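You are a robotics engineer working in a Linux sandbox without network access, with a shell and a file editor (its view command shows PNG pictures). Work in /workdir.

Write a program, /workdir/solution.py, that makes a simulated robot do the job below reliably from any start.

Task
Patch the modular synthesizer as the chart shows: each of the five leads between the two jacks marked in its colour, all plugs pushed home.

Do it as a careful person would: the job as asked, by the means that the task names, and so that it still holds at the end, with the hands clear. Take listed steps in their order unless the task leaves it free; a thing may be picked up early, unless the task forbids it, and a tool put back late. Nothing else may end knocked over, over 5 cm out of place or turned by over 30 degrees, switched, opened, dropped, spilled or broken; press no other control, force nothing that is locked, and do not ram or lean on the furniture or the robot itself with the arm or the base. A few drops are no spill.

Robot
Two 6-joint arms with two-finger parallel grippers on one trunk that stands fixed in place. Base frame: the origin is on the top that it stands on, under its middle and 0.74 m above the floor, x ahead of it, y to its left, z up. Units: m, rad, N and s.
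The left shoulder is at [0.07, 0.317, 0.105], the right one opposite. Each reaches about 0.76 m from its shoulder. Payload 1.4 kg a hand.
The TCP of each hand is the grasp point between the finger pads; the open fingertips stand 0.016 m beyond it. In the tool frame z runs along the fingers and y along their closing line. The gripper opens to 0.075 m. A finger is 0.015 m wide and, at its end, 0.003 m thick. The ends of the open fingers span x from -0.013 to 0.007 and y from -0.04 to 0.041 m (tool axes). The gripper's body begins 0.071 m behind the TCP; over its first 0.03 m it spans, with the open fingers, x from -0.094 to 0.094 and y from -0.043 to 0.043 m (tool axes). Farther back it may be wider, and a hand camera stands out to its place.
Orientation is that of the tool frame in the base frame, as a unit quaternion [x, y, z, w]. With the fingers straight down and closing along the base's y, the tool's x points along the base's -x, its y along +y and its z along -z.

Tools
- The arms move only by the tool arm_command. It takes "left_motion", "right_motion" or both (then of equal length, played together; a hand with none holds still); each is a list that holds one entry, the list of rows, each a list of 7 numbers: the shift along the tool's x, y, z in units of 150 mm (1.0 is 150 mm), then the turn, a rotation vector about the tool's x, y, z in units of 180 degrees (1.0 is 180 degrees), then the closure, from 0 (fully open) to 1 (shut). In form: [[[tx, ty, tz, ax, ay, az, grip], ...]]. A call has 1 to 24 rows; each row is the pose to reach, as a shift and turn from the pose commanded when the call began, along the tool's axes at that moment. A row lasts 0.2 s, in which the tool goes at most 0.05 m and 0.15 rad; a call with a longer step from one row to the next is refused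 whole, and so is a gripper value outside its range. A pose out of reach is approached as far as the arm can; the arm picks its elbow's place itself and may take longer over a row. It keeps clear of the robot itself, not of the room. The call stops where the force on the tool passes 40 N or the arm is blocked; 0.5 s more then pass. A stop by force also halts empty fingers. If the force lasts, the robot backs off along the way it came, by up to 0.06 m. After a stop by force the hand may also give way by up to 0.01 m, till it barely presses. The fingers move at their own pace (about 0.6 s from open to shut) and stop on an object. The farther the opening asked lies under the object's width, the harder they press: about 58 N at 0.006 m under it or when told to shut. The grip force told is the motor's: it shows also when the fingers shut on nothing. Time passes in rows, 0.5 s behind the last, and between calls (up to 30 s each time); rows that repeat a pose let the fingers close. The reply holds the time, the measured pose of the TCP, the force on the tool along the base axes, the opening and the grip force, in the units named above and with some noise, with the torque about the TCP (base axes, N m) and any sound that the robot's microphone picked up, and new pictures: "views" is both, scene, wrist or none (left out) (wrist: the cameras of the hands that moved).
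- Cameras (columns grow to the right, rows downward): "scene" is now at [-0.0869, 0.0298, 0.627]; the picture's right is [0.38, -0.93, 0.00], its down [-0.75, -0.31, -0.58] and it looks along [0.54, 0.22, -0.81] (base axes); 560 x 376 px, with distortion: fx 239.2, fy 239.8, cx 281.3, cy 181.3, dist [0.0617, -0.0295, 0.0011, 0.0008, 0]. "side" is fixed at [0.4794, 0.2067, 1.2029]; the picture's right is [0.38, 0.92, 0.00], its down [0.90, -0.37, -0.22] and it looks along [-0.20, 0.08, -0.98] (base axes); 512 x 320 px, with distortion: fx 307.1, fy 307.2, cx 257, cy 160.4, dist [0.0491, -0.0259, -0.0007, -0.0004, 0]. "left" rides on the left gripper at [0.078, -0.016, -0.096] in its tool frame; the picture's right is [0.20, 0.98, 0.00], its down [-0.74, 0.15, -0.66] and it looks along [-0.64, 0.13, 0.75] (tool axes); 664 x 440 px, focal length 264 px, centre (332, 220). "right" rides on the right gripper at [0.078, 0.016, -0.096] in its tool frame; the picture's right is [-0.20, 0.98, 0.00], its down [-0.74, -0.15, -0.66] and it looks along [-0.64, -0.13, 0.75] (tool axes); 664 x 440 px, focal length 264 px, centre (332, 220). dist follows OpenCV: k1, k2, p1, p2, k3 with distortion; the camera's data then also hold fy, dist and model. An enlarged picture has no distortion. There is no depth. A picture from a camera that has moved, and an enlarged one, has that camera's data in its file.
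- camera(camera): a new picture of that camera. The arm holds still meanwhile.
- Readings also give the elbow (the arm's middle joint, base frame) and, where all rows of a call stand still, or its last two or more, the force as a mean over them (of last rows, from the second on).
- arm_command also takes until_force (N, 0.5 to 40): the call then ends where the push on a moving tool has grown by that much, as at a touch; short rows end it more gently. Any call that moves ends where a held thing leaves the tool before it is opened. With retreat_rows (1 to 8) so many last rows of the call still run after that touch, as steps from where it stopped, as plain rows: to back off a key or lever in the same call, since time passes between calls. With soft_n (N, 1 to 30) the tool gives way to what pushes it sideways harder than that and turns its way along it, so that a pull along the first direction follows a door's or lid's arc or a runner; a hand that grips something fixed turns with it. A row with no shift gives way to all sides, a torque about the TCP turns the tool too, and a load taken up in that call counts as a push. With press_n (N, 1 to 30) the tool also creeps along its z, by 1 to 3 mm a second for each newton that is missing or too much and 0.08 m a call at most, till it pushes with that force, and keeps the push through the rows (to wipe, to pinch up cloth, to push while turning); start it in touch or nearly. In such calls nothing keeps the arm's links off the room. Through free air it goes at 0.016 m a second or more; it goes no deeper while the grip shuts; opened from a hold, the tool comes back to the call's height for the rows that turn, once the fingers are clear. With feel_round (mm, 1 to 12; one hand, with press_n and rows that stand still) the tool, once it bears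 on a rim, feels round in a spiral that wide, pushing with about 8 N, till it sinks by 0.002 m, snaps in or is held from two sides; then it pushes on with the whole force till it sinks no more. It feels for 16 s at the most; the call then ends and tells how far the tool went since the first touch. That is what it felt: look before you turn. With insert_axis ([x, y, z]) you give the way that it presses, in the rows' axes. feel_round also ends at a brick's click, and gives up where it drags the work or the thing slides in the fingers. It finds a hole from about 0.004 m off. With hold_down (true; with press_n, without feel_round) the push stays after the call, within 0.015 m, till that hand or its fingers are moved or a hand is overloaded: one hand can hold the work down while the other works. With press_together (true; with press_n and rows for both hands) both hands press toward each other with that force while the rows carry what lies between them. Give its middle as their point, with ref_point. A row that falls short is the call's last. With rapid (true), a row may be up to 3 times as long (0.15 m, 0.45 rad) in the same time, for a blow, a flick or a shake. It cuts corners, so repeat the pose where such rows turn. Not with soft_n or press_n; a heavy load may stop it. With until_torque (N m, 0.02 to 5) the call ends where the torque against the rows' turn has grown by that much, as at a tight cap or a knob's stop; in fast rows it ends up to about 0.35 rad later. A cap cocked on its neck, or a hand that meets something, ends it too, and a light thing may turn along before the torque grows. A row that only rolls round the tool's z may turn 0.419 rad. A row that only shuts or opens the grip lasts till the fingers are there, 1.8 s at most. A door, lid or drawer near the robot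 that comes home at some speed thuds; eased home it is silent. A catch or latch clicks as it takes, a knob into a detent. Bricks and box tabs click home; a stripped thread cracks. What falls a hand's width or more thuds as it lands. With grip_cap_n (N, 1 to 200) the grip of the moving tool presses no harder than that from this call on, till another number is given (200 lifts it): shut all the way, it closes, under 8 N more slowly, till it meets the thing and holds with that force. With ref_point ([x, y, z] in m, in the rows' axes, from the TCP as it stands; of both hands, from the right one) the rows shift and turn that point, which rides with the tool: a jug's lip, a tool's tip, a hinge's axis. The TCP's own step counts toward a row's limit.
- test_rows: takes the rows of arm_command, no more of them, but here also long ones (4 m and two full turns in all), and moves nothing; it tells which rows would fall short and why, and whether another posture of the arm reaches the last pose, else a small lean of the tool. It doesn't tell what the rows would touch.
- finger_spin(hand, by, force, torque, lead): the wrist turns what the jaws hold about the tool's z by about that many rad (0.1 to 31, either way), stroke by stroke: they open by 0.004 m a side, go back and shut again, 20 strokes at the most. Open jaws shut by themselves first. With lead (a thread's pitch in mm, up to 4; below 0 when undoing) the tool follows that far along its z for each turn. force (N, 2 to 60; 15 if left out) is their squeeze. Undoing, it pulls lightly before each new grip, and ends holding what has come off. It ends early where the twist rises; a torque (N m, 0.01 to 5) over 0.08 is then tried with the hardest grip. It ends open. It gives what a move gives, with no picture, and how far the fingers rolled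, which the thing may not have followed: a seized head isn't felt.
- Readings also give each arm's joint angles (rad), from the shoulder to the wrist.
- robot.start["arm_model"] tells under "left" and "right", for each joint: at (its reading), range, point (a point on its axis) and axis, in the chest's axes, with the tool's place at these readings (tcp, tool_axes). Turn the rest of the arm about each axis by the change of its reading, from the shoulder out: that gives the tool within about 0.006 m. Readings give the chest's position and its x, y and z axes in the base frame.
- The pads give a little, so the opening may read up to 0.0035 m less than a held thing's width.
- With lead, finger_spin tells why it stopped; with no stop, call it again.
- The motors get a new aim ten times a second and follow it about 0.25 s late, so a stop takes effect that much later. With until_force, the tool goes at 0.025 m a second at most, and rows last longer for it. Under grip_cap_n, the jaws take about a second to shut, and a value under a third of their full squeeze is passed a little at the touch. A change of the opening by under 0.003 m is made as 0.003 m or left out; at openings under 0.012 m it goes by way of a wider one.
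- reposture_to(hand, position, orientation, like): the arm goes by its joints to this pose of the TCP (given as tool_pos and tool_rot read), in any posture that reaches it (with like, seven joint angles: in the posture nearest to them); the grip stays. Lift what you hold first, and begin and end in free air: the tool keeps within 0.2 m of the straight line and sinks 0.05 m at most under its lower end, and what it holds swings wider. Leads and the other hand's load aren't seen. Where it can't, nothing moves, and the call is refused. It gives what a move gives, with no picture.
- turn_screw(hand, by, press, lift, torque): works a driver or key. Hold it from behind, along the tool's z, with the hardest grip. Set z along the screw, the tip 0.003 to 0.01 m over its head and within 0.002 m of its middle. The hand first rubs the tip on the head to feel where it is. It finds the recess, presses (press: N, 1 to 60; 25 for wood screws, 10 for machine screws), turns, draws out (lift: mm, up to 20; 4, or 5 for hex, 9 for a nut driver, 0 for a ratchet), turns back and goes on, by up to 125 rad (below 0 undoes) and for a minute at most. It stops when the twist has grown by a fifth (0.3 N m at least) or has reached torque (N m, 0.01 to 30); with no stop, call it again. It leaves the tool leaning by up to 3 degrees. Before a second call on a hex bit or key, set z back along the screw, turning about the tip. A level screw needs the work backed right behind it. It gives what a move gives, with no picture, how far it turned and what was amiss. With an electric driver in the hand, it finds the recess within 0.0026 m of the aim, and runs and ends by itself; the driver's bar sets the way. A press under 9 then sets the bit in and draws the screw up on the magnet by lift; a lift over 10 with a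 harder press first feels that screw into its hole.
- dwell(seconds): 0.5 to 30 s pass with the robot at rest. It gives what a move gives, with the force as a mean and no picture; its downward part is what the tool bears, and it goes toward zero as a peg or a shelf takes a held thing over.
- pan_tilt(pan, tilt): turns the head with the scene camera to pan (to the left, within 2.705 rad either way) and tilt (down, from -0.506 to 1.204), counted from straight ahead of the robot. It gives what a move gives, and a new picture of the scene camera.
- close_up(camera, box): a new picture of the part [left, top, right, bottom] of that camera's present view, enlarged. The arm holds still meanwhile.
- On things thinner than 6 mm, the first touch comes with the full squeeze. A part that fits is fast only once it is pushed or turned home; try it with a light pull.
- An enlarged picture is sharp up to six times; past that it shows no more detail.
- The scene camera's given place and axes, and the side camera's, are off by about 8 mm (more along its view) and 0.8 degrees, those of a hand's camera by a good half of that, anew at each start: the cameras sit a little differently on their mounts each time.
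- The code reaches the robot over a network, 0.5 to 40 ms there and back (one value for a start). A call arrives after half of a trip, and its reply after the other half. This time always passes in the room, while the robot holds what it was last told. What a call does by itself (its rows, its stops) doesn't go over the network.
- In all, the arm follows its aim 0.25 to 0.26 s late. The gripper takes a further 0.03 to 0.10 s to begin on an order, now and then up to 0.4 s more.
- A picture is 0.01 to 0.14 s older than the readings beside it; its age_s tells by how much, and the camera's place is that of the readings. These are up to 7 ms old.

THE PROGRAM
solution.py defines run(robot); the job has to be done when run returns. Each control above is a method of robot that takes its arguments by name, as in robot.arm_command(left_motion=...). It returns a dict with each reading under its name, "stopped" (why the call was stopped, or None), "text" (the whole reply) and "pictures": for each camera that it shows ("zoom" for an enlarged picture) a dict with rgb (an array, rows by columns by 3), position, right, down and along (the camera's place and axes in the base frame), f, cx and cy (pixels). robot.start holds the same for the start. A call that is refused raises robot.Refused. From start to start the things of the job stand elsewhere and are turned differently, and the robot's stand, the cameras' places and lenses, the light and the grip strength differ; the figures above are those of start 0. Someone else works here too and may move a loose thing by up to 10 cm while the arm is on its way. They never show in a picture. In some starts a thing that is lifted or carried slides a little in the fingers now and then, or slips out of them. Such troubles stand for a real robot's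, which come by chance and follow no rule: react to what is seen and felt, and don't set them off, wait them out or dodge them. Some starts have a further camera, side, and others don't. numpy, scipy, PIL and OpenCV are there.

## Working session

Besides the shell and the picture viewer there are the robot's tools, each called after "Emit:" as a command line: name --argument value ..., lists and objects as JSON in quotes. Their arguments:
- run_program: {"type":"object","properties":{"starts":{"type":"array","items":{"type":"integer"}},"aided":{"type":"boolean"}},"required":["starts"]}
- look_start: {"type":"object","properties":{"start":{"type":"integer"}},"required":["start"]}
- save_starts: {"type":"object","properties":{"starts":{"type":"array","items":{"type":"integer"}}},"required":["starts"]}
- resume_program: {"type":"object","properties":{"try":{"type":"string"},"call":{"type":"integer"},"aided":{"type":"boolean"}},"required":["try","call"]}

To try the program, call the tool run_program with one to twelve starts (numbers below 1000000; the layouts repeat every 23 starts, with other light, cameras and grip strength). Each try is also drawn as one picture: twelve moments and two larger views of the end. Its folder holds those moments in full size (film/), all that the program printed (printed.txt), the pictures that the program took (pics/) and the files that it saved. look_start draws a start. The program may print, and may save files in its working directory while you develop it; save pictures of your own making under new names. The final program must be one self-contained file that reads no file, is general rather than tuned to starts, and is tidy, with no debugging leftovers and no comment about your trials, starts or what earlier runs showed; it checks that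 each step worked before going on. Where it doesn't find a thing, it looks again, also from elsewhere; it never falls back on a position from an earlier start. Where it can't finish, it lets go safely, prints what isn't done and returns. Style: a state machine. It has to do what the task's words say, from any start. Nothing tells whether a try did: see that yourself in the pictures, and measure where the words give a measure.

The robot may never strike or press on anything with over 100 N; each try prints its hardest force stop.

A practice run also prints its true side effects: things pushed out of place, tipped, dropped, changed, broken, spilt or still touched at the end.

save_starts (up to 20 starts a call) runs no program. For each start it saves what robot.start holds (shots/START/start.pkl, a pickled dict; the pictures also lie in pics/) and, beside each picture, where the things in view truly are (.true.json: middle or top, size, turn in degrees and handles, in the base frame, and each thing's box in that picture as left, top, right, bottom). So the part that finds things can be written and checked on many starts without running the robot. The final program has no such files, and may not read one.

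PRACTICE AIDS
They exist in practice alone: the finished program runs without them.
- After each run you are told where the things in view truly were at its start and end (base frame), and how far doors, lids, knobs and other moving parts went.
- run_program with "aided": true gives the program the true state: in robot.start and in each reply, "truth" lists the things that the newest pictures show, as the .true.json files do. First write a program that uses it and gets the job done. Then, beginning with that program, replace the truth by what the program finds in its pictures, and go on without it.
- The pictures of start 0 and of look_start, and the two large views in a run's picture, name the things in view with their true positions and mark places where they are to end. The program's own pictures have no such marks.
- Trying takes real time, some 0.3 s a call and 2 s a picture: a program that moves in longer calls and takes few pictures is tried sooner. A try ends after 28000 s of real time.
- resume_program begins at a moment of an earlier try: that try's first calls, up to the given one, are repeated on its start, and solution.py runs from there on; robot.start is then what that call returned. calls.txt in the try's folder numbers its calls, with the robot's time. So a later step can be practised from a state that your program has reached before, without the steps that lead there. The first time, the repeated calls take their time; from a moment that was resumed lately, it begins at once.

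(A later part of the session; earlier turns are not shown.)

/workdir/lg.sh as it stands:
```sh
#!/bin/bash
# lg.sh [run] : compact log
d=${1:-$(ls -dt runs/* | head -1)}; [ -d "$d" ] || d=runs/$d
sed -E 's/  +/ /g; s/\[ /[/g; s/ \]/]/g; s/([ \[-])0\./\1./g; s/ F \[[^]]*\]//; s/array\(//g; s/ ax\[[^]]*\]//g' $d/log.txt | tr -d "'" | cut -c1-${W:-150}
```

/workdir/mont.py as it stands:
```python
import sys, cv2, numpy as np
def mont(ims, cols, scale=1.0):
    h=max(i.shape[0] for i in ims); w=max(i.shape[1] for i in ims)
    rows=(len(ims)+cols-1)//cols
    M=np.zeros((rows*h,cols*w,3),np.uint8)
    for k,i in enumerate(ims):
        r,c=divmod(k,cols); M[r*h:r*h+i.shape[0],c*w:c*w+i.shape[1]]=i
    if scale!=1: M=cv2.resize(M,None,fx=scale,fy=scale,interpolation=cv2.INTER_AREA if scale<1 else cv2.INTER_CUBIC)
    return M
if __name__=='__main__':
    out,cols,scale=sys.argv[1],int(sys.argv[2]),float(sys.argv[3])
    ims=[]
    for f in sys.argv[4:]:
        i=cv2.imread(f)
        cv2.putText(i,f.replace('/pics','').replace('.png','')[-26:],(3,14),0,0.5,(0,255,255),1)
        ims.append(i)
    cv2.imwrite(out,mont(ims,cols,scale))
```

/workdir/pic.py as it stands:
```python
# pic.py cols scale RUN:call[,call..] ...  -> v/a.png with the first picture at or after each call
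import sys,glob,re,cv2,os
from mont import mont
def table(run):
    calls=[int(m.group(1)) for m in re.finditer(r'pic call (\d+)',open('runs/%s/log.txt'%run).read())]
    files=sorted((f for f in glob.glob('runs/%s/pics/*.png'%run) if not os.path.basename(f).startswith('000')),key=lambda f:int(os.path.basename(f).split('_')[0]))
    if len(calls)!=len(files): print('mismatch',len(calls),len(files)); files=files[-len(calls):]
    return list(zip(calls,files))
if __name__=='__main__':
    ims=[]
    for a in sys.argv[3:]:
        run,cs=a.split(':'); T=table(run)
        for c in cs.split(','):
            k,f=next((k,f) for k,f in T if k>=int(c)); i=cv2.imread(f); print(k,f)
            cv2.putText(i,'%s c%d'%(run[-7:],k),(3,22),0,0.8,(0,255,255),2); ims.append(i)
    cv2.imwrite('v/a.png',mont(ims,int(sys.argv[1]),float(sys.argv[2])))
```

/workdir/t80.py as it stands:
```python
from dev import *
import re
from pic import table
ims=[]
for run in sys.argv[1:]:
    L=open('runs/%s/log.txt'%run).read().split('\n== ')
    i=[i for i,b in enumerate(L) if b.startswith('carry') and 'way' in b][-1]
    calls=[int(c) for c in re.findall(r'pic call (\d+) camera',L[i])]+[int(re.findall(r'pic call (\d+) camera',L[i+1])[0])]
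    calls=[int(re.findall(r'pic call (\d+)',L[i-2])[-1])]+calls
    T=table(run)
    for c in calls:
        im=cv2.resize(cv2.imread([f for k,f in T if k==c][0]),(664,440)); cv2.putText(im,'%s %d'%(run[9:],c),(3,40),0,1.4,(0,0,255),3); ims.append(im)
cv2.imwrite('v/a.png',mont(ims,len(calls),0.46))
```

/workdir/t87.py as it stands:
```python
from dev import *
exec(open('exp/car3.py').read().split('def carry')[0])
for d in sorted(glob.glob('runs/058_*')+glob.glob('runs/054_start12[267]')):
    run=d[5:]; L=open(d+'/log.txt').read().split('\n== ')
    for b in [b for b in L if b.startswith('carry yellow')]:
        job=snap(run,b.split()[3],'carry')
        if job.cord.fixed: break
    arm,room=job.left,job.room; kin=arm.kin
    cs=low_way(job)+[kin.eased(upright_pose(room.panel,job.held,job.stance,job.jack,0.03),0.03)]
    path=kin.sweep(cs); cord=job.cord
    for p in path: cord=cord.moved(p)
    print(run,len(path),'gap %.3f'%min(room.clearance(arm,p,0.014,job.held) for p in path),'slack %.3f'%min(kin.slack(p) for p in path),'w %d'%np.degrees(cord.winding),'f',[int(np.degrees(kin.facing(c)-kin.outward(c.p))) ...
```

```bash
cd /workdir && cat src/e_arm.py; diff -r src_053 src
```

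```text
# ------------------------------------------------------------------ the arms

FULL_OPENING = 0.075
# The joints' stiffness in N m/rad, and by what share the links bend beyond what the joints read.
JOINT_STIFFNESS, UNREAD_FLEX = np.array([80.0, 80.0, 80.0, 10.0, 10.0, 10.0]), 0.3
# The spheres (x, y, z, radius) round the left hand that the robot keeps off its own arm.
GUARD_SPHERES = np.array([(0.0744, -0.0194, -0.1431, 0.0572), (-0.029, 0.0, -0.0484, 0.0859)])
# Changes that may bring a pose within reach, the least first: a tilt and a shift outwards, and a twist.
EASINGS = sorted(product(np.radians(np.arange(0, 61, 3)), np.arange(0, 0.07, 0.01), (0.0, -0.15, 0.15)),
                 key=lambda change: change[0] + 12 * change[1] + 4 * abs(change[2]))


class Hitch(Exception):
    """A step did not work out."""


class Snag(Hitch):
    """Something holds back the hand of the arm that is given."""


class Kinematics:
    """Closed-form kinematics of one arm, from the model that the robot gives."""

    def __init__(self, start, side):
        model, used = start["arm_model"][side], [0, 1, 3, 4, 5, 6]
        chest = Pose(start["chest position"], np.transpose(start["chest axes"]))
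        self.level = np.array([0, 0, np.pi / 2, 0, np.pi / 2, 0])
        self.range = np.array(model["range"])[used]
        chain, points, axes = chest, [], []
        for k, angle in zip(used, self.level):
            point, axis = np.array(model["point"][k]), unit(model["axis"][k])
            points.append(chain.out(point))
            axes.append(chain.R @ axis)
            R = exp_rot(axis * (angle - model["at"][k]))
            chain = chain * Pose(point - R @ point, R)
        tool = chain * Pose(model["tcp"], Rotation.from_matrix(np.transpose(model["tool_axes"])).as_matrix())
        wrist = np.array([points[4][0], points[4][1], points[5][2]])
        self.base, self.wrist, self.tool_R = points[0] * [1, 1, 0], tool.into(wrist), tool.R
        self.shoulder = (points[1] - self.base)[[0, 2]]
        self.upper, self.fore = (points[2] - points[1])[[0, 2]], (points[3] - points[2])[[0, 2]]
        self.link = wrist[0] - points[3][0]
        self.signs = np.sign([axes[0][2], 1, 1, 1, axes[4][2], axes[5][0]])
        self.guard = GUARD_SPHERES * [1, 1 if side == "left" else -1, 1, 1]

    def outward(self, point):
        return bearing(np.asarray(point) - self.base)

    def facing(self, pose):
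        """The bearing of the hand's camera side, counted without a jump over the wrist's whole range."""
        outward = self.outward(pose.out(self.wrist))
        return outward + (bearing(pose.R[:, 0]) - outward) % (2 * np.pi)

    def radius(self, point):
        return float(np.hypot(*(point - self.base)[:2]))

    def joints(self, pose):
        """The joint angles for a tool pose, limits not applied; the arm is stretched towards one that is too far."""
        wrist = pose.out(self.wrist) - self.base
        turn = bearing(wrist)
        c, s = np.cos(turn), np.sin(turn)
        R = np.array([[c, s, 0], [-s, c, 0], [0, 0, 1]]) @ pose.R @ self.tool_R.T
        pitch, yaw = np.arctan2(-R[2, 0], R[0, 0]), np.arcsin(np.clip(R[1, 0], -1, 1))
        roll = np.arctan2(-R[1, 2], R[1, 1])
        reach = np.array([np.hypot(*wrist[:2]), wrist[2]]) - self.shoulder \
            - self.link * np.array([np.cos(pitch), -np.sin(pitch)])
        a, b = np.hypot(*self.upper), np.hypot(*self.fore)
        d = np.clip(np.hypot(*reach), abs(a - b) + 0.001, a + b - 0.001)
        reach = d * unit(reach)
        upper = np.arctan2(reach[0], reach[1]) - np.arccos((a * a + d * d - b * b) / (2 * a * d))
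        rest = reach - a * np.array([np.sin(upper), np.cos(upper)])
        fore = np.arctan2(rest[0], rest[1]) - np.arctan2(*self.fore)
        upper -= np.arctan2(*self.upper)
        return self.level + self.signs * [turn, upper, fore - upper, pitch - fore, yaw, roll]

    def links(self, q):
        """The places of shoulder, elbow, the forearm's end and the wrist at these joint angles."""
        turn, *bends = (self.signs * (q - self.level))[:4]
        points = [self.shoulder]
        for (x, z), angle in zip((self.upper, self.fore, (self.link, 0.0)), np.cumsum(bends)):
            c, s = np.cos(angle), np.sin(angle)
            points.append(points[-1] + [c * x + s * z, c * z - s * x])
        return self.base + np.array(points) @ [heading(turn), UP]

    def tool(self, q):
        a = self.signs * (q - self.level)
        R = Rotation.from_euler("ZYZ", [a[0], a[1:4].sum(), a[4]]).as_matrix() @ exp_rot([a[5], 0, 0]) @ self.tool_R
        return Pose(self.links(q)[-1] - R @ self.wrist, R)

    def sweep(self, corners):
        """Poses a few centimetres apart that lead through the corners, by even turns of the joints."""
        joints, path = [self.joints(pose) for pose in corners], []
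        for a, b in zip(joints, joints[1:]):
            n = int(np.abs((b - a) * [3, 3, 3, 2, 2, 1]).max() / 0.2) + 1
            path += [self.tool(a + (b - a) * k / n) for k in range(1, n + 1)]
        return path[:-1] + corners[-1:]

    def slack(self, pose):
        """How far a pose is within reach: rad to a joint's limit, or tenths of a metre to the arm's own body."""
        q = self.joints(pose)
        slack = min((q - self.range[:, 0]).min(), (self.range[:, 1] - q).min())
        if slack < -0.2:
            return float(slack)
        centres, (shoulder, elbow, _, wrist) = pose.out(self.guard[:, :3]), self.links(q)
        if np.linalg.norm(wrist - pose.out(self.wrist)) > 1e-4:
            return -1.0
        gaps = np.minimum(rod_distance(centres, self.base, self.base + 0.075 * UP) - 0.05,
                          rod_distance(centres, shoulder, elbow) - 0.0202) - self.guard[:, 3]
        return float(min(slack, 10 * gaps.min()))

    def eased(self, pose, slack=0.05):
        """The pose, changed as little as it takes to reach it; None if nothing helps."""
        out = heading(self.outward(pose.out(self.wrist)))
        for tilt, shift, twist in EASINGS:
            eased = Pose(pose.p + shift * out, exp_rot(np.cross(out, UP) * tilt) @ pose.R @ exp_rot(UP * twist))
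            if self.slack(eased) > slack:
                return eased
        return None

    def loaded(self, pose, point, force):
        """The command under which the soft joints keep the tool at `pose` while its `point` pushes with `force`."""
        q = self.joints(pose)
        torque = np.array([(self.tool(q + dq).out(point) - pose.out(point)) @ force for dq in 1e-5 * np.eye(6)]) / 1e-5
        return self.tool(q + (1 + UNREAD_FLEX) * torque / JOINT_STIFFNESS)


class Arm:
    """One arm with its hand camera.

    `aim` is the commanded tool pose and `pose` the measured one; `snapped` is set when a plug is heard to snap home.
    `mount` is the camera's pose in the tool frame.
    """

    def __init__(self, robot, side):
        self.robot, self.side = robot, side
        self.kin = Kinematics(robot.start, side)
        self.absorb(robot.start)
        self.aim, self.jaws, self.snapped = self.pose, FULL_OPENING, False
        pictures = robot.start["pictures"]
        self.lens = View((pictures if side in pictures else robot.camera(camera=side)["pictures"])[side])
        self.mount, self.calibrated = self.pose.inverse() * self.lens.pose, False
        self.calibrate(self.lens)

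    def calibrate(self, view):
        """Unless it is done, correct the camera's place, and a view's with it, by where that view shows the open fingers."""
        view.pose = self.mount
        offset = None if self.calibrated else fingers_offset(view, self.opening)
        if offset is not None:
            self.mount, self.calibrated = self.mount.shifted(-offset), True
        view.pose = self.pose * self.mount

    def absorb(self, reply):
        side = self.side
        self.reply = reply
        self.pose = Pose(reply[side + "_tool_pos"], Rotation.from_quat(reply[side + "_tool_rot"]).as_matrix())
        self.opening, self.force = reply[side + "_opening"], float(np.linalg.norm(reply[side + "_contact_force"]))

    def motion(self, poses):
        closure = float(np.clip(1 - self.jaws / FULL_OPENING, 0, 1))
        steps = [self.aim.inverse() * pose for pose in poses]
        return {self.side + "_motion": [[[*map(float, s.p / 0.15), *map(float, log_rot(s.R) / np.pi), closure]
                                         for s in steps]]}

    def reaches(self, poses):
        return "fall short" not in self.robot.test_rows(**self.motion(poses))["text"]

    def follow(self, poses, step=0.025, turn=0.1, hold=0, **options):
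        """Go through the poses on straight lines, in rows of at most `step` and `turn`."""
        rows, last = [], self.aim
        for pose in poses:
            shift, twist = pose.p - last.p, log_rot(last.R.T @ pose.R)
            n = max(1, int(np.ceil(max(np.linalg.norm(shift) / step, np.linalg.norm(twist) / turn))))
            rows += [Pose(last.p + shift * k / n, last.R @ exp_rot(twist * k / n)) for k in range(1, n + 1)]
            last = pose
        rows += [last] * hold
        for k in range(0, len(rows), 24):
            self.absorb(self.robot.arm_command(**self.motion(rows[k:k + 24]), **options))
            self.aim, text = rows[k:k + 24][-1], self.reply["text"]
            self.snapped |= "snap" in text
            if "commanded pose is now the measured" in text:
                reason = self.reply["stopped"]
                self.settle()
                raise Hitch(reason)
            if "out of reach" in text:
                self.settle()
                break

    def settle(self):
        """Command the pose that the arm has, after a call that left its command somewhere else."""
        reply, side, self.aim = self.reply, self.side, self.pose
        with suppress(self.robot.Refused):
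            self.absorb(self.robot.reposture_to(hand=side, position=reply[side + "_tool_pos"],
                                                orientation=reply[side + "_tool_rot"], like=reply[side + "_joint angles"]))

    def go(self, pose, **options):
        self.follow([pose], **options)

    def shift(self, delta, **options):
        self.go(self.aim.shifted(delta), **options)

    def corrected(self, target):
        """The command, moved by what the measured pose lacks of the target."""
        lag = self.aim.p - self.pose.p
        return Pose(target.p + unit(lag) * min(np.linalg.norm(lag), 0.012), target.R @ self.pose.R.T @ self.aim.R)

    def lag(self, direction, point=np.zeros(3)):
        """How far a point of the tool trails its command."""
        return float((self.aim.out(point) - self.pose.out(point)) @ direction)

    def bear(self, rest, point, way, ahead, force):
        """Exert a force along `way` at a point of the tool that is `ahead` of the command `rest`; tells how far it is then."""
        self.go(self.kin.loaded(rest.shifted(way * ahead), point, force * way), step=0.004, turn=0.04)
        return (self.pose.out(point) - rest.out(point)) @ way - UNREAD_FLEX * self.lag(way, point)

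    def set_jaws(self, opening, **options):
        self.jaws = opening
        self.go(self.aim, **options)

    def look(self, centre=None, zoom=1.0):
        """A picture of the hand camera, enlarged about a point if one is given."""
        self.lens.pose = self.pose * self.mount
        if centre is None:
            view = View(self.robot.camera(camera=self.side)["pictures"][self.side])
        else:
            view = enlarge(self.robot, self.side, self.lens, centre, zoom)
        view.pose = self.lens.pose
        return view


def enlarge(robot, camera, lens, centre, zoom):
    half = lens.size / (2.0 * zoom)
    middle = np.clip(lens.project(centre), half, lens.size - half)
    box = [float(v) for v in np.r_[middle - half, middle + half]]
    return View(robot.close_up(camera=camera, box=box)["pictures"]["zoom"])


class Head:
    """The scene camera on its pan and tilt mount."""

    def __init__(self, robot):
        self.robot = robot
        self.lens = View(robot.start["pictures"]["scene"])

    def look(self, centre, radius):
        """An undistorted picture of what lies within `radius` of a point; turns the head if it has to."""
        sight = np.asarray(centre) - self.lens.pose.p
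        half = self.lens.f * radius / np.linalg.norm(sight)
        if not self.lens.inside(self.lens.project(centre), min(1.3 * half, 0.4 * self.lens.size[1])):
            tilt = min(np.arctan2(-sight[2], np.hypot(*sight[:2])), 1.2)
            self.lens = View(self.robot.pan_tilt(pan=bearing(sight), tilt=float(tilt))["pictures"]["scene"])
        return enlarge(self.robot, "scene", self.lens, centre, max(self.lens.size[1] / (2 * half), 1.05))
diff -r src_053/c_plug.py src/c_plug.py
15a16,20
> def chroma(view):
>     log = np.log(cv2.GaussianBlur(view.rgb.astype(np.float32), (0, 0), 0.7) + 7.0)
>     return log[..., 0] - log[..., 1], log[..., 2] - log[..., 1]
> 
> 
19,20c24
<         log = np.log(cv2.GaussianBlur(view.rgb.astype(np.float32), (0, 0), 0.7) + 7.0)
<         a, b = log[..., 0] - log[..., 1], log[..., 2] - log[..., 1]
---
>         a, b = chroma(view)
diff -r src_053/f_room.py src/f_room.py
98a99,103
>     def loop_side(self, cord, jack):
>         """If a cord's loop to this jack stands in front of the middle row: 1 if it comes from the right, else -1. Otherwise 0."""
>         end, place = self.panel.into(cord.end), jack_place(jack)
>         return np.sign(place[1] - end[1]) if cord.fixed and end[0] + place[0] < -ROW_PITCH / 2 else 0
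> 
diff -r src_053/ff_cord.py src/ff_cord.py
12a13,19
> def cord_maps(view):
>     """The colour maps for cords. In strong light the yellow one is as pale as wood, but less reddish."""
>     a, b = chroma(view)
>     yellowness = -b - 2.5 * np.abs(a)
>     return {**colour_maps(view), "yellow": np.clip((yellowness - np.median(yellowness) - 0.15) / 0.12, 0, 1)}
> 
> 
18c25
<         self.members = {colour: cv2.GaussianBlur(member, (0, 0), 1.0) for colour, member in colour_maps(view).items()}
---
>         self.members = {colour: cv2.GaussianBlur(member, (0, 0), 1.0) for colour, member in cord_maps(view).items()}
33,34c40,44
< def traced_cord(room, views, jack, length):
<     """Points along the cord of a seated plug, as far as the views bear them out; found by a beam search."""
---
> def traced_cord(room, views, jack, length, taken):
>     """Points along the cord of a seated plug, as far as the views bear them out; found by a beam search.
> 
>     What the views show at the `taken` points belongs to something else.
>     """
43c53,54
<         again = np.linalg.norm(points[:, :, None] - paths[:, None, :-3], axis=3).min(axis=2, initial=1.0) < 0.005
---
>         again = (np.linalg.norm(points[:, :, None] - paths[:, None, :-3], axis=3).min(axis=2, initial=1.0) < 0.005) \
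>             | (np.linalg.norm(points[:, :, None] - taken, axis=3).min(axis=2, initial=1.0) < 0.01)
50a62,74
> 
> 
> def traced_cords(room, views, jacks):
>     """The cords of the plugs in these jacks; a loop is traced from both ends, each keeping off the other's root."""
>     cords, nothing = {}, np.zeros((0, 3))
>     for jack in jacks:
>         other = next((other for other in jacks if other != jack and room.seated[other] == room.seated[jack]), None)
>         if other is None:
>             cords[jack] = traced_cord(room, views, jack, CORD_LENGTH, nothing)
>         else:
>             root = traced_cord(room, views, other, 0.06, nothing)
>             cords[jack] = traced_cord(room, views, jack, 0.2, np.r_[np.linspace(room.jack_point(other), root[0], 8), root])
>     return cords
diff -r src_053/g_plan.py src/g_plan.py
6c6
< MOST_PITCH, LAST_SLANT, MOST_TIPPED = np.radians([104, 14, 13])
---
> MOST_PITCH, LAST_SLANT, MOST_TIPPED, FAR_WINDING = np.radians([104, 14, 13, 280])
172,173c172,173
<     way = place - cord[0]
<     return [(8 * (CORD_LENGTH - k * CORD_STEP), cord[0] + unit(way) * min(haul_reach(k), np.linalg.norm(way)))]
---
>     way, reach = place - cord[0], haul_reach(min(k, 0.87 * CORD_LENGTH / CORD_STEP - k))
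>     return [(9 * (CORD_LENGTH - reach), cord[0] + unit(way) * min(reach, np.linalg.norm(way)))]
191a192
>     A point that another trace reaches sooner is not taken, since it may have less slack than it seems to.
196,197c197,200
<             extra = narrow + 0.8 * sum(np.linalg.norm(cords[jack][k] - point) < 0.025 for point in shunned)
<             options.append(([(cost + extra, goal) for cost, goal in aims[jack](cords[jack], k)], cords[jack], k, gaps))
---
>             sooner = np.concatenate([cord[:k - 5] for cord in cords.values()])
>             if np.linalg.norm(sooner - cords[jack][k], axis=1).min() > 0.018:
>                 extra = narrow + 0.8 * sum(np.linalg.norm(cords[jack][k] - point) < 0.025 for point in shunned)
>                 options.append(([(cost + extra, goal) for cost, goal in aims[jack](cords[jack], k)], cords[jack], k, gaps))
368,369c371,375
<     """The cost and orientation of the hand's best stance for putting the held plug into a jack of the panel."""
<     options = []
---
>     """The cost and orientation of the hand's best stance for putting the held plug into a jack of the panel.
> 
>     A loop that could fall against the arm's foot is wound round the far finger, from where it falls backwards.
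>     """
>     options, winding = [], FAR_WINDING * room.loop_side(cord, jack)
378c384
<             options.append((cost + 0.15 * abs(trailing.winding) + 25 * trailing.strain(held), facing, R))
---
>             options.append((cost + 0.15 * abs(trailing.winding - winding) + 25 * trailing.strain(held), facing, R))
diff -r src_053/h_job.py src/h_job.py
293c293
<             pose = arm.kin.eased(Pose(arm.kin.base + reach * heading(towards) + 0.25 * UP, hand_rot(towards + side * 1.22)), 0.06)
---
>             pose = arm.kin.eased(Pose(arm.kin.base + reach * heading(towards) + 0.25 * UP, hand_rot(towards + side * 1.3 - 0.19)), 0.06)
302,303c302
<         return {jack: traced_cord(room, views, jack, 0.2 if self.home.issuperset(self.marked[colour]) else CORD_LENGTH)
<                 for jack, colour in self.home_plugs()}
---
>         return traced_cords(room, views, self.home)
359c358
<             return self.tidy if self.home and self.hauls["foot"] < MOST_HAULS else self.finish
---
>             return self.tidy if self.home and self.hauls["tidy"] < MOST_HAULS else self.finish
518c517
<         if self.cord.fixed and not self.tries["meet the jack"] and sum(jack_place(jack)[0] for jack in self.marked[self.colour]) < 0:
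---
>         if room.loop_side(self.cord, self.jack) and not self.tries["meet the jack"]:
762,763c761,762
<         room, kin = self.room, self.left.kin
<         self.hauls["foot"] += 1
---
>         room, kin, aims = self.room, self.left.kin, {}
>         self.hauls["tidy"] += 1
765,767c764,767
<         gaps = {jack: min(kin.radius(point) + (point[2] > FOOT_HEIGHT) for point in cord) for jack, cord in cords.items()}
<         for colour in {room.seated[jack] for jack, gap in gaps.items() if gap < FOOT_ROOM}:
<             first, second = (room.jack_point(jack) for jack in self.marked[colour])
---
>         near = {room.seated[jack] for jack, cord in cords.items() for point in cord
>                 if point[2] < FOOT_HEIGHT and kin.radius(point) < FOOT_ROOM}
>         for jack in (jack for jack in cords if room.seated[jack] in near):
>             first, second = (room.jack_point(end) for end in self.marked[room.seated[jack]])
770,773c770,771
<             aims = {jack: partial(laying_goals, room.jack_point(jack) + away) for jack in self.marked[colour] if jack in cords}
<             if self.choose_haul(cords, aims):
<                 return self.haul
<         return self.finish
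---
>             aims[jack] = partial(laying_goals, room.jack_point(jack) + away)
>         return self.haul if self.choose_haul(cords, aims) else self.finish
```

```bash
cd /workdir && ./lg.sh 059_start126 | sed -n 195,245p; python3 t83.py runs/059_* 2>&1 | tail -12; python3 t87.py
```

```text
 pic call 122 close_up left
 held yellow [.0045 -.0004 .0105] dir46 pitch0 s0.94 tip [.005 .0001 .058]
== turn_plug yellow call 122 t131
 stance (1, 2) r0.095 pitch0 .21 -136
 stance (1, 2) r0.095 pitch0 .21 -136
== carry yellow call 122 t131
 route 19 gap .018 top .16
 l T t133.2 p [.124 .126 .142] z [.26 -.01 -.97] f-174 err [.4 .5 -.8] o .0124 50.8
 l T t134.8 p [.122 .142 .159] z [.23 -.02 -.97] f163 err [.5 -. -.7] o .0124 50.0
 l T t136.5 p [.132 .159 .16] z [.18 -.01 -.98] f131 err [1. -.3 -.9] o .0124 50.4
 l T t138.2 p [.15 .166 .163] z [.12 -. -.99] f99 err [-.1 -.1 -.6] o .0124 49.8
 l T t139.9 p [.171 .159 .162] z [.06 .01 -1.] f66 err [-.4 . -.9] o .0126 49.4
 l T t141.7 p [.187 .138 .159] z [. .01 -1.] f34 err [-.5 -.4 -1.] o .0126 49.4
 l T t142.6 p [.187 .132 .157] z [-.03 .01 -1.] f24 err [-3.6 1.7 -1.9] o .0126 49.8
 pic call 130 camera left
 pic call 131 close_up scene
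 l T t143.8 p [.179 .161 .161] z [.01 -.05 -1.] f27 err [-.2 -1.3 -1.] o .0126 49.7
 l T t144.9 p [.166 .192 .157] z [.05 -.11 -.99] f31 err [-.4 -. -.4] o .0126 49.9
 l T t145.8 p [.162 .202 .154] z [.06 -.13 -.99] f32 err [-.2 .5 -.4] o .0126 50.7
 way w-19
 pic call 135 camera left
 l T t147.6 p [.164 .233 .155] z [.12 -.16 -.98] f56 err [-.4 -1.3 -.] o .0126 49.6
 l T t149.3 p [.161 .253 .154] z [.18 -.22 -.96] f80 err [3. -9. -.1] o .0124 50.5
 way w75
 pic call 138 camera left
 l T t150.5 p [.173 .264 .154] z [.23 -.21 -.95] f87 err [9.5 -18. -.1] o .0124 50.2
 l T t151.8 p [.16 .254 .152] z [.18 -.21 -.96] f81 err [2.4 -8.1 -1.7] o .0124 49.3
 settle
HITCH SNAG
== recover yellow call 141 t152
 l t153.3 p [.162 .25 .152] z [.18 -.23 -.96] f80 err [1.5 -3.4 .2] o .0124 49.6
 l T t154.2 p [.165 .24 .182] z [.28 -.36 -.89] f77 err [4.5 -13.5 .2] o .0124 49.8
 l T t155.3 p [.162 .249 .153] z [.18 -.23 -.96] f80 err [1.5 -4.7 1.] o .0124 50.3
 settle
HITCH SNAG
== recover yellow call 145 t156
 l T t157.1 p [.162 .249 .134] z [.18 -.23 -.96] f80 err [-.2 .4 .3] o .0124 50.1
 l t158.1 p [.162 .249 .134] z [.18 -.23 -.96] f80 err [-.2 .3 .3] o .0324 .0
== lift_clear yellow call 147 t158
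 l T t159.6 p [.163 .238 .213] z [.34 -.43 -.84] f74 err [1.2 -11. -.6] o .0324 .0
 pic call 149 close_up scene
== choose_lead yellow call 149 t160
== inspect yellow call 149 t160
 route 1 gap .203 top .22
 r T t160.4 p [.273 -.357 .22] z [.33 -.09 -.94] f164 err [-. -.2 -.2] o .075 .0
 route 37 gap .111 top .28
 l T t162.8 p [.203 .262 .275] z [.6 -.34 -.73] f98 err [2. -8.4 -2.1] o .0324 .1
 l T t164.9 p [.261 .342 .273] z [.59 .02 -.81] f146 err [6.4 -5.5 -1.6] o .0324 .0
 l T t167.1 p [.262 .469 .253] z [.4 .27 -.88] f-165 err [4.2 -2.9 -1.7] o .0324 .1
 l T t169.4 p [.176 .602 .214] z [.15 .33 -.93] f-120 err [1.3 -.7 -1.3] o .0324 .1
 l T t170.9 p [.079 .66 .181] z [.02 .29 -.96] f-92 err [.6 .1 .8] o .0324 .0
Traceback (most recent call last):
  File "/workdir/t83.py", line 9, in <module>
    job=snap(run,last('take_aim',idx[1]).split()[3],'take_aim'); j0=snap(run,last('carry',idx[1]).split()[3],'carry'); jw=snap(run,L[idx[1]].split()[3],'withdraw')
                                 ~~~^^^
IndexError: list index out of range
054_start122 27 gap 0.025 slack 0.035 w 234 f [74, 73, 73, 117, 209] tilt [1, 1, 9, 13, 7] top 0.16
054_start126 33 gap 0.023 slack 0.036 w 274 f [76, 77, 104, 104, 206] tilt [2, 8, 13, 13, 7] top 0.16
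054_start127 28 gap 0.024 slack 0.035 w 262 f [75, 75, 76, 85, 207] tilt [0, 0, 11, 14, 5] top 0.16
058_start109 34 gap 0.024 slack 0.032 w 302 f [76, 139, 139, 76, 200] tilt [12, 14, 14, 12, 5] top 0.18
058_start115 33 gap 0.024 slack 0.037 w 302 f [76, 103, 111, 76, 200] tilt [5, 15, 15, 8, 1] top 0.16
058_start116 33 gap 0.024 slack 0.032 w 294 f [76, 85, 112, 85, 206] tilt [3, 12, 13, 12, 5] top 0.17
058_start124 32 gap 0.023 slack 0.036 w 284 f [75, 76, 102, 84, 207] tilt [1, 8, 13, 14, 4] top 0.16
058_start130 31 gap 0.023 slack 0.032 w 284 f [76, 77, 86, 77, 206] tilt [1, 5, 14, 14, 1] top 0.16
058_start137 28 gap 0.024 slack 0.037 w 259 f [74, 74, 73, 81, 215] tilt [6, 7, 10, 17, 6] top 0.17
058_start94 27 gap 0.024 slack 0.031 w 255 f [76, 76, 77, 104, 213] tilt [0, 2, 8, 11, 6] top 0.17
058_start95 20 gap 0.025 slack 0.044 w 266 f [75, 75, 75, 76, 125] tilt [8, 8, 8, 10, 6] top 0.16
```

```bash
cd /workdir && python3 pic.py 3 0.7 059_start126:122,130,131,135,138,149 && echo ok
```

```text
122 runs/059_start126/pics/143_zoom.png
130 runs/059_start126/pics/153_left.png
131 runs/059_start126/pics/154_zoom.png
135 runs/059_start126/pics/158_left.png
138 runs/059_start126/pics/161_left.png
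149 runs/059_start126/pics/174_zoom.png
ok
```

View /workdir/v/a.png

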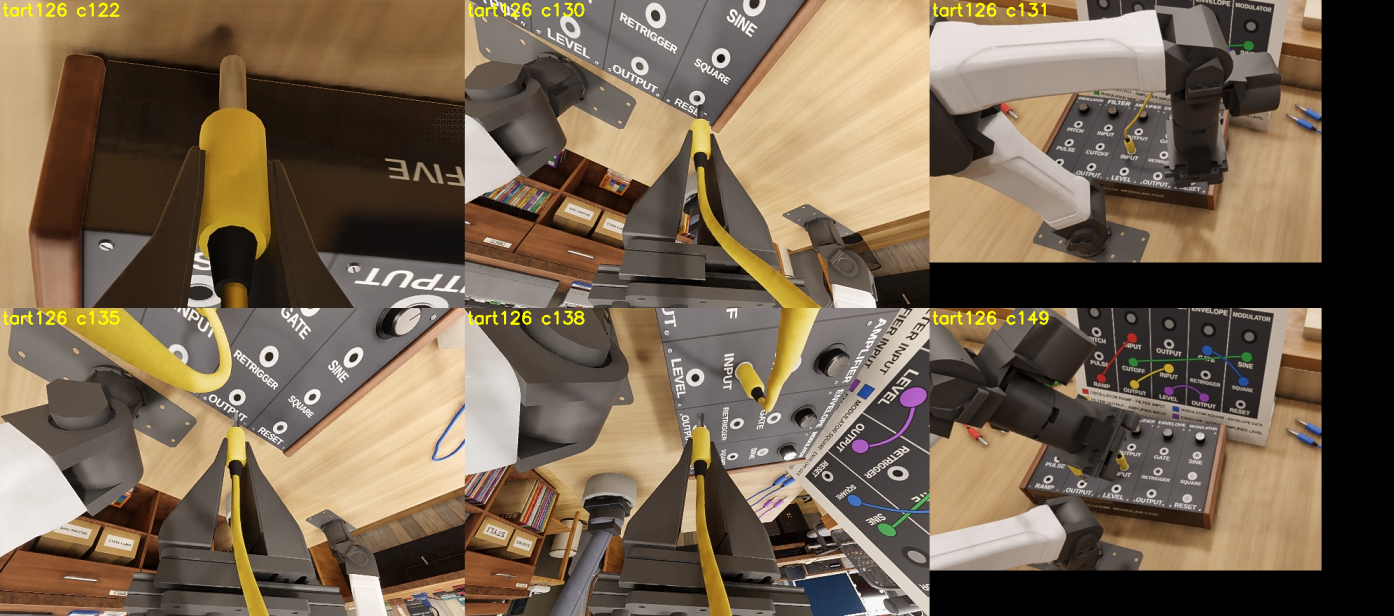

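```bash
cd /workdir && grep -n "" runs/059_start126/log.txt | sed -n 214,246p | cut -c1-260
```

```text
214:      way w-19
215:      pic call 135 camera left
216:    l T t147.6 p [0.164 0.233 0.155] z [ 0.12 -0.16 -0.98] f56 err [-0.4 -1.3 -0. ] F [-0.3 -1.2 -0.4] o 0.0126 49.6
217:    l T t149.3 p [0.161 0.253 0.154] z [ 0.18 -0.22 -0.96] f80 err [ 3.  -9.  -0.1] F [ 0.2 -3.2 -2.1] o 0.0124 50.5
218:      way w75
219:      pic call 138 camera left
220:    l T t150.5 p [0.173 0.264 0.154] z [ 0.23 -0.21 -0.95] f87 err [  9.5 -18.   -0.1] F [ 2.  -4.7 -3.1] o 0.0124 50.2
221:    l T t151.8 p [0.16  0.254 0.152] z [ 0.18 -0.21 -0.96] f81 err [ 2.4 -8.1 -1.7] F [ 3.  -0.6 -2.1] o 0.0124 49.3
222:      settle
223:HITCH SNAG
224:== recover yellow call 141 t152
225:    l  t153.3 p [0.162 0.25  0.152] z [ 0.18 -0.23 -0.96] f80 err [ 1.5 -3.4  0.2] F [-0.3 -0.2 -0.9] o 0.0124 49.6
226:    l T t154.2 p [0.165 0.24  0.182] z [ 0.28 -0.36 -0.89] f77 err [  4.5 -13.5   0.2] F [-0.4 -3.  -5.3] o 0.0124 49.8
227:    l T t155.3 p [0.162 0.249 0.153] z [ 0.18 -0.23 -0.96] f80 err [ 1.5 -4.7  1. ] F [1.4 2.3 0.4] o 0.0124 50.3
228:      settle
229:HITCH SNAG
230:== recover yellow call 145 t156
231:    l T t157.1 p [0.162 0.249 0.134] z [ 0.18 -0.23 -0.96] f80 err [-0.2  0.4  0.3] F [-0.4 -0.8  0.7] o 0.0124 50.1
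232:    l  t158.1 p [0.162 0.249 0.134] z [ 0.18 -0.23 -0.96] f80 err [-0.2  0.3  0.3] F [-0.1 -0.7  0.6] o 0.0324 0.0
233:== lift_clear yellow call 147 t158
234:    l T t159.6 p [0.163 0.238 0.213] z [ 0.34 -0.43 -0.84] f74 err [  1.2 -11.   -0.6] F [ 1.2 -1.8 -4. ] o 0.0324 0.0
235:      pic call 149 close_up scene
236:== choose_lead yellow call 149 t160
237:== inspect yellow call 149 t160
238:      route 1 gap 0.203 top 0.22
239:    r T t160.4 p [ 0.273 -0.357  0.22 ] z [ 0.33 -0.09 -0.94] f164 err [-0.  -0.2 -0.2] F [-0.5  0.1  0.5] o 0.075 0.0
240:      route 37 gap 0.111 top 0.28
241:    l T t162.8 p [0.203 0.262 0.275] z [ 0.6  -0.34 -0.73] f98 err [ 2.  -8.4 -2.1] F [ 2.3  1.6 -3.8] o 0.0324 0.1
242:    l T t164.9 p [0.261 0.342 0.273] z [ 0.59  0.02 -0.81] f146 err [ 6.4 -5.5 -1.6] F [-0.4 -0.6 -2.9] o 0.0324 0.0
243:    l T t167.1 p [0.262 0.469 0.253] z [ 0.4   0.27 -0.88] f-165 err [ 4.2 -2.9 -1.7] F [ 0.9 -2.5 -3.7] o 0.0324 0.1
244:    l T t169.4 p [0.176 0.602 0.214] z [ 0.15  0.33 -0.93] f-120 err [ 1.3 -0.7 -1.3] F [-1.3 -3.9 -2.8] o 0.0324 0.1
245:    l T t170.9 p [0.079 0.66  0.181] z [ 0.02  0.29 -0.96] f-92 err [0.6 0.1 0.8] F [ 1.1 -1.  -1.6] o 0.0324 0.0
246:      pic call 156 close_up scene
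```

```bash
cd /workdir && python3 t80.py 059_start109 059_start115 059_start116 059_start124 059_start137 059_start94 2>&1 | tail -3
```

```text
(no output)
```

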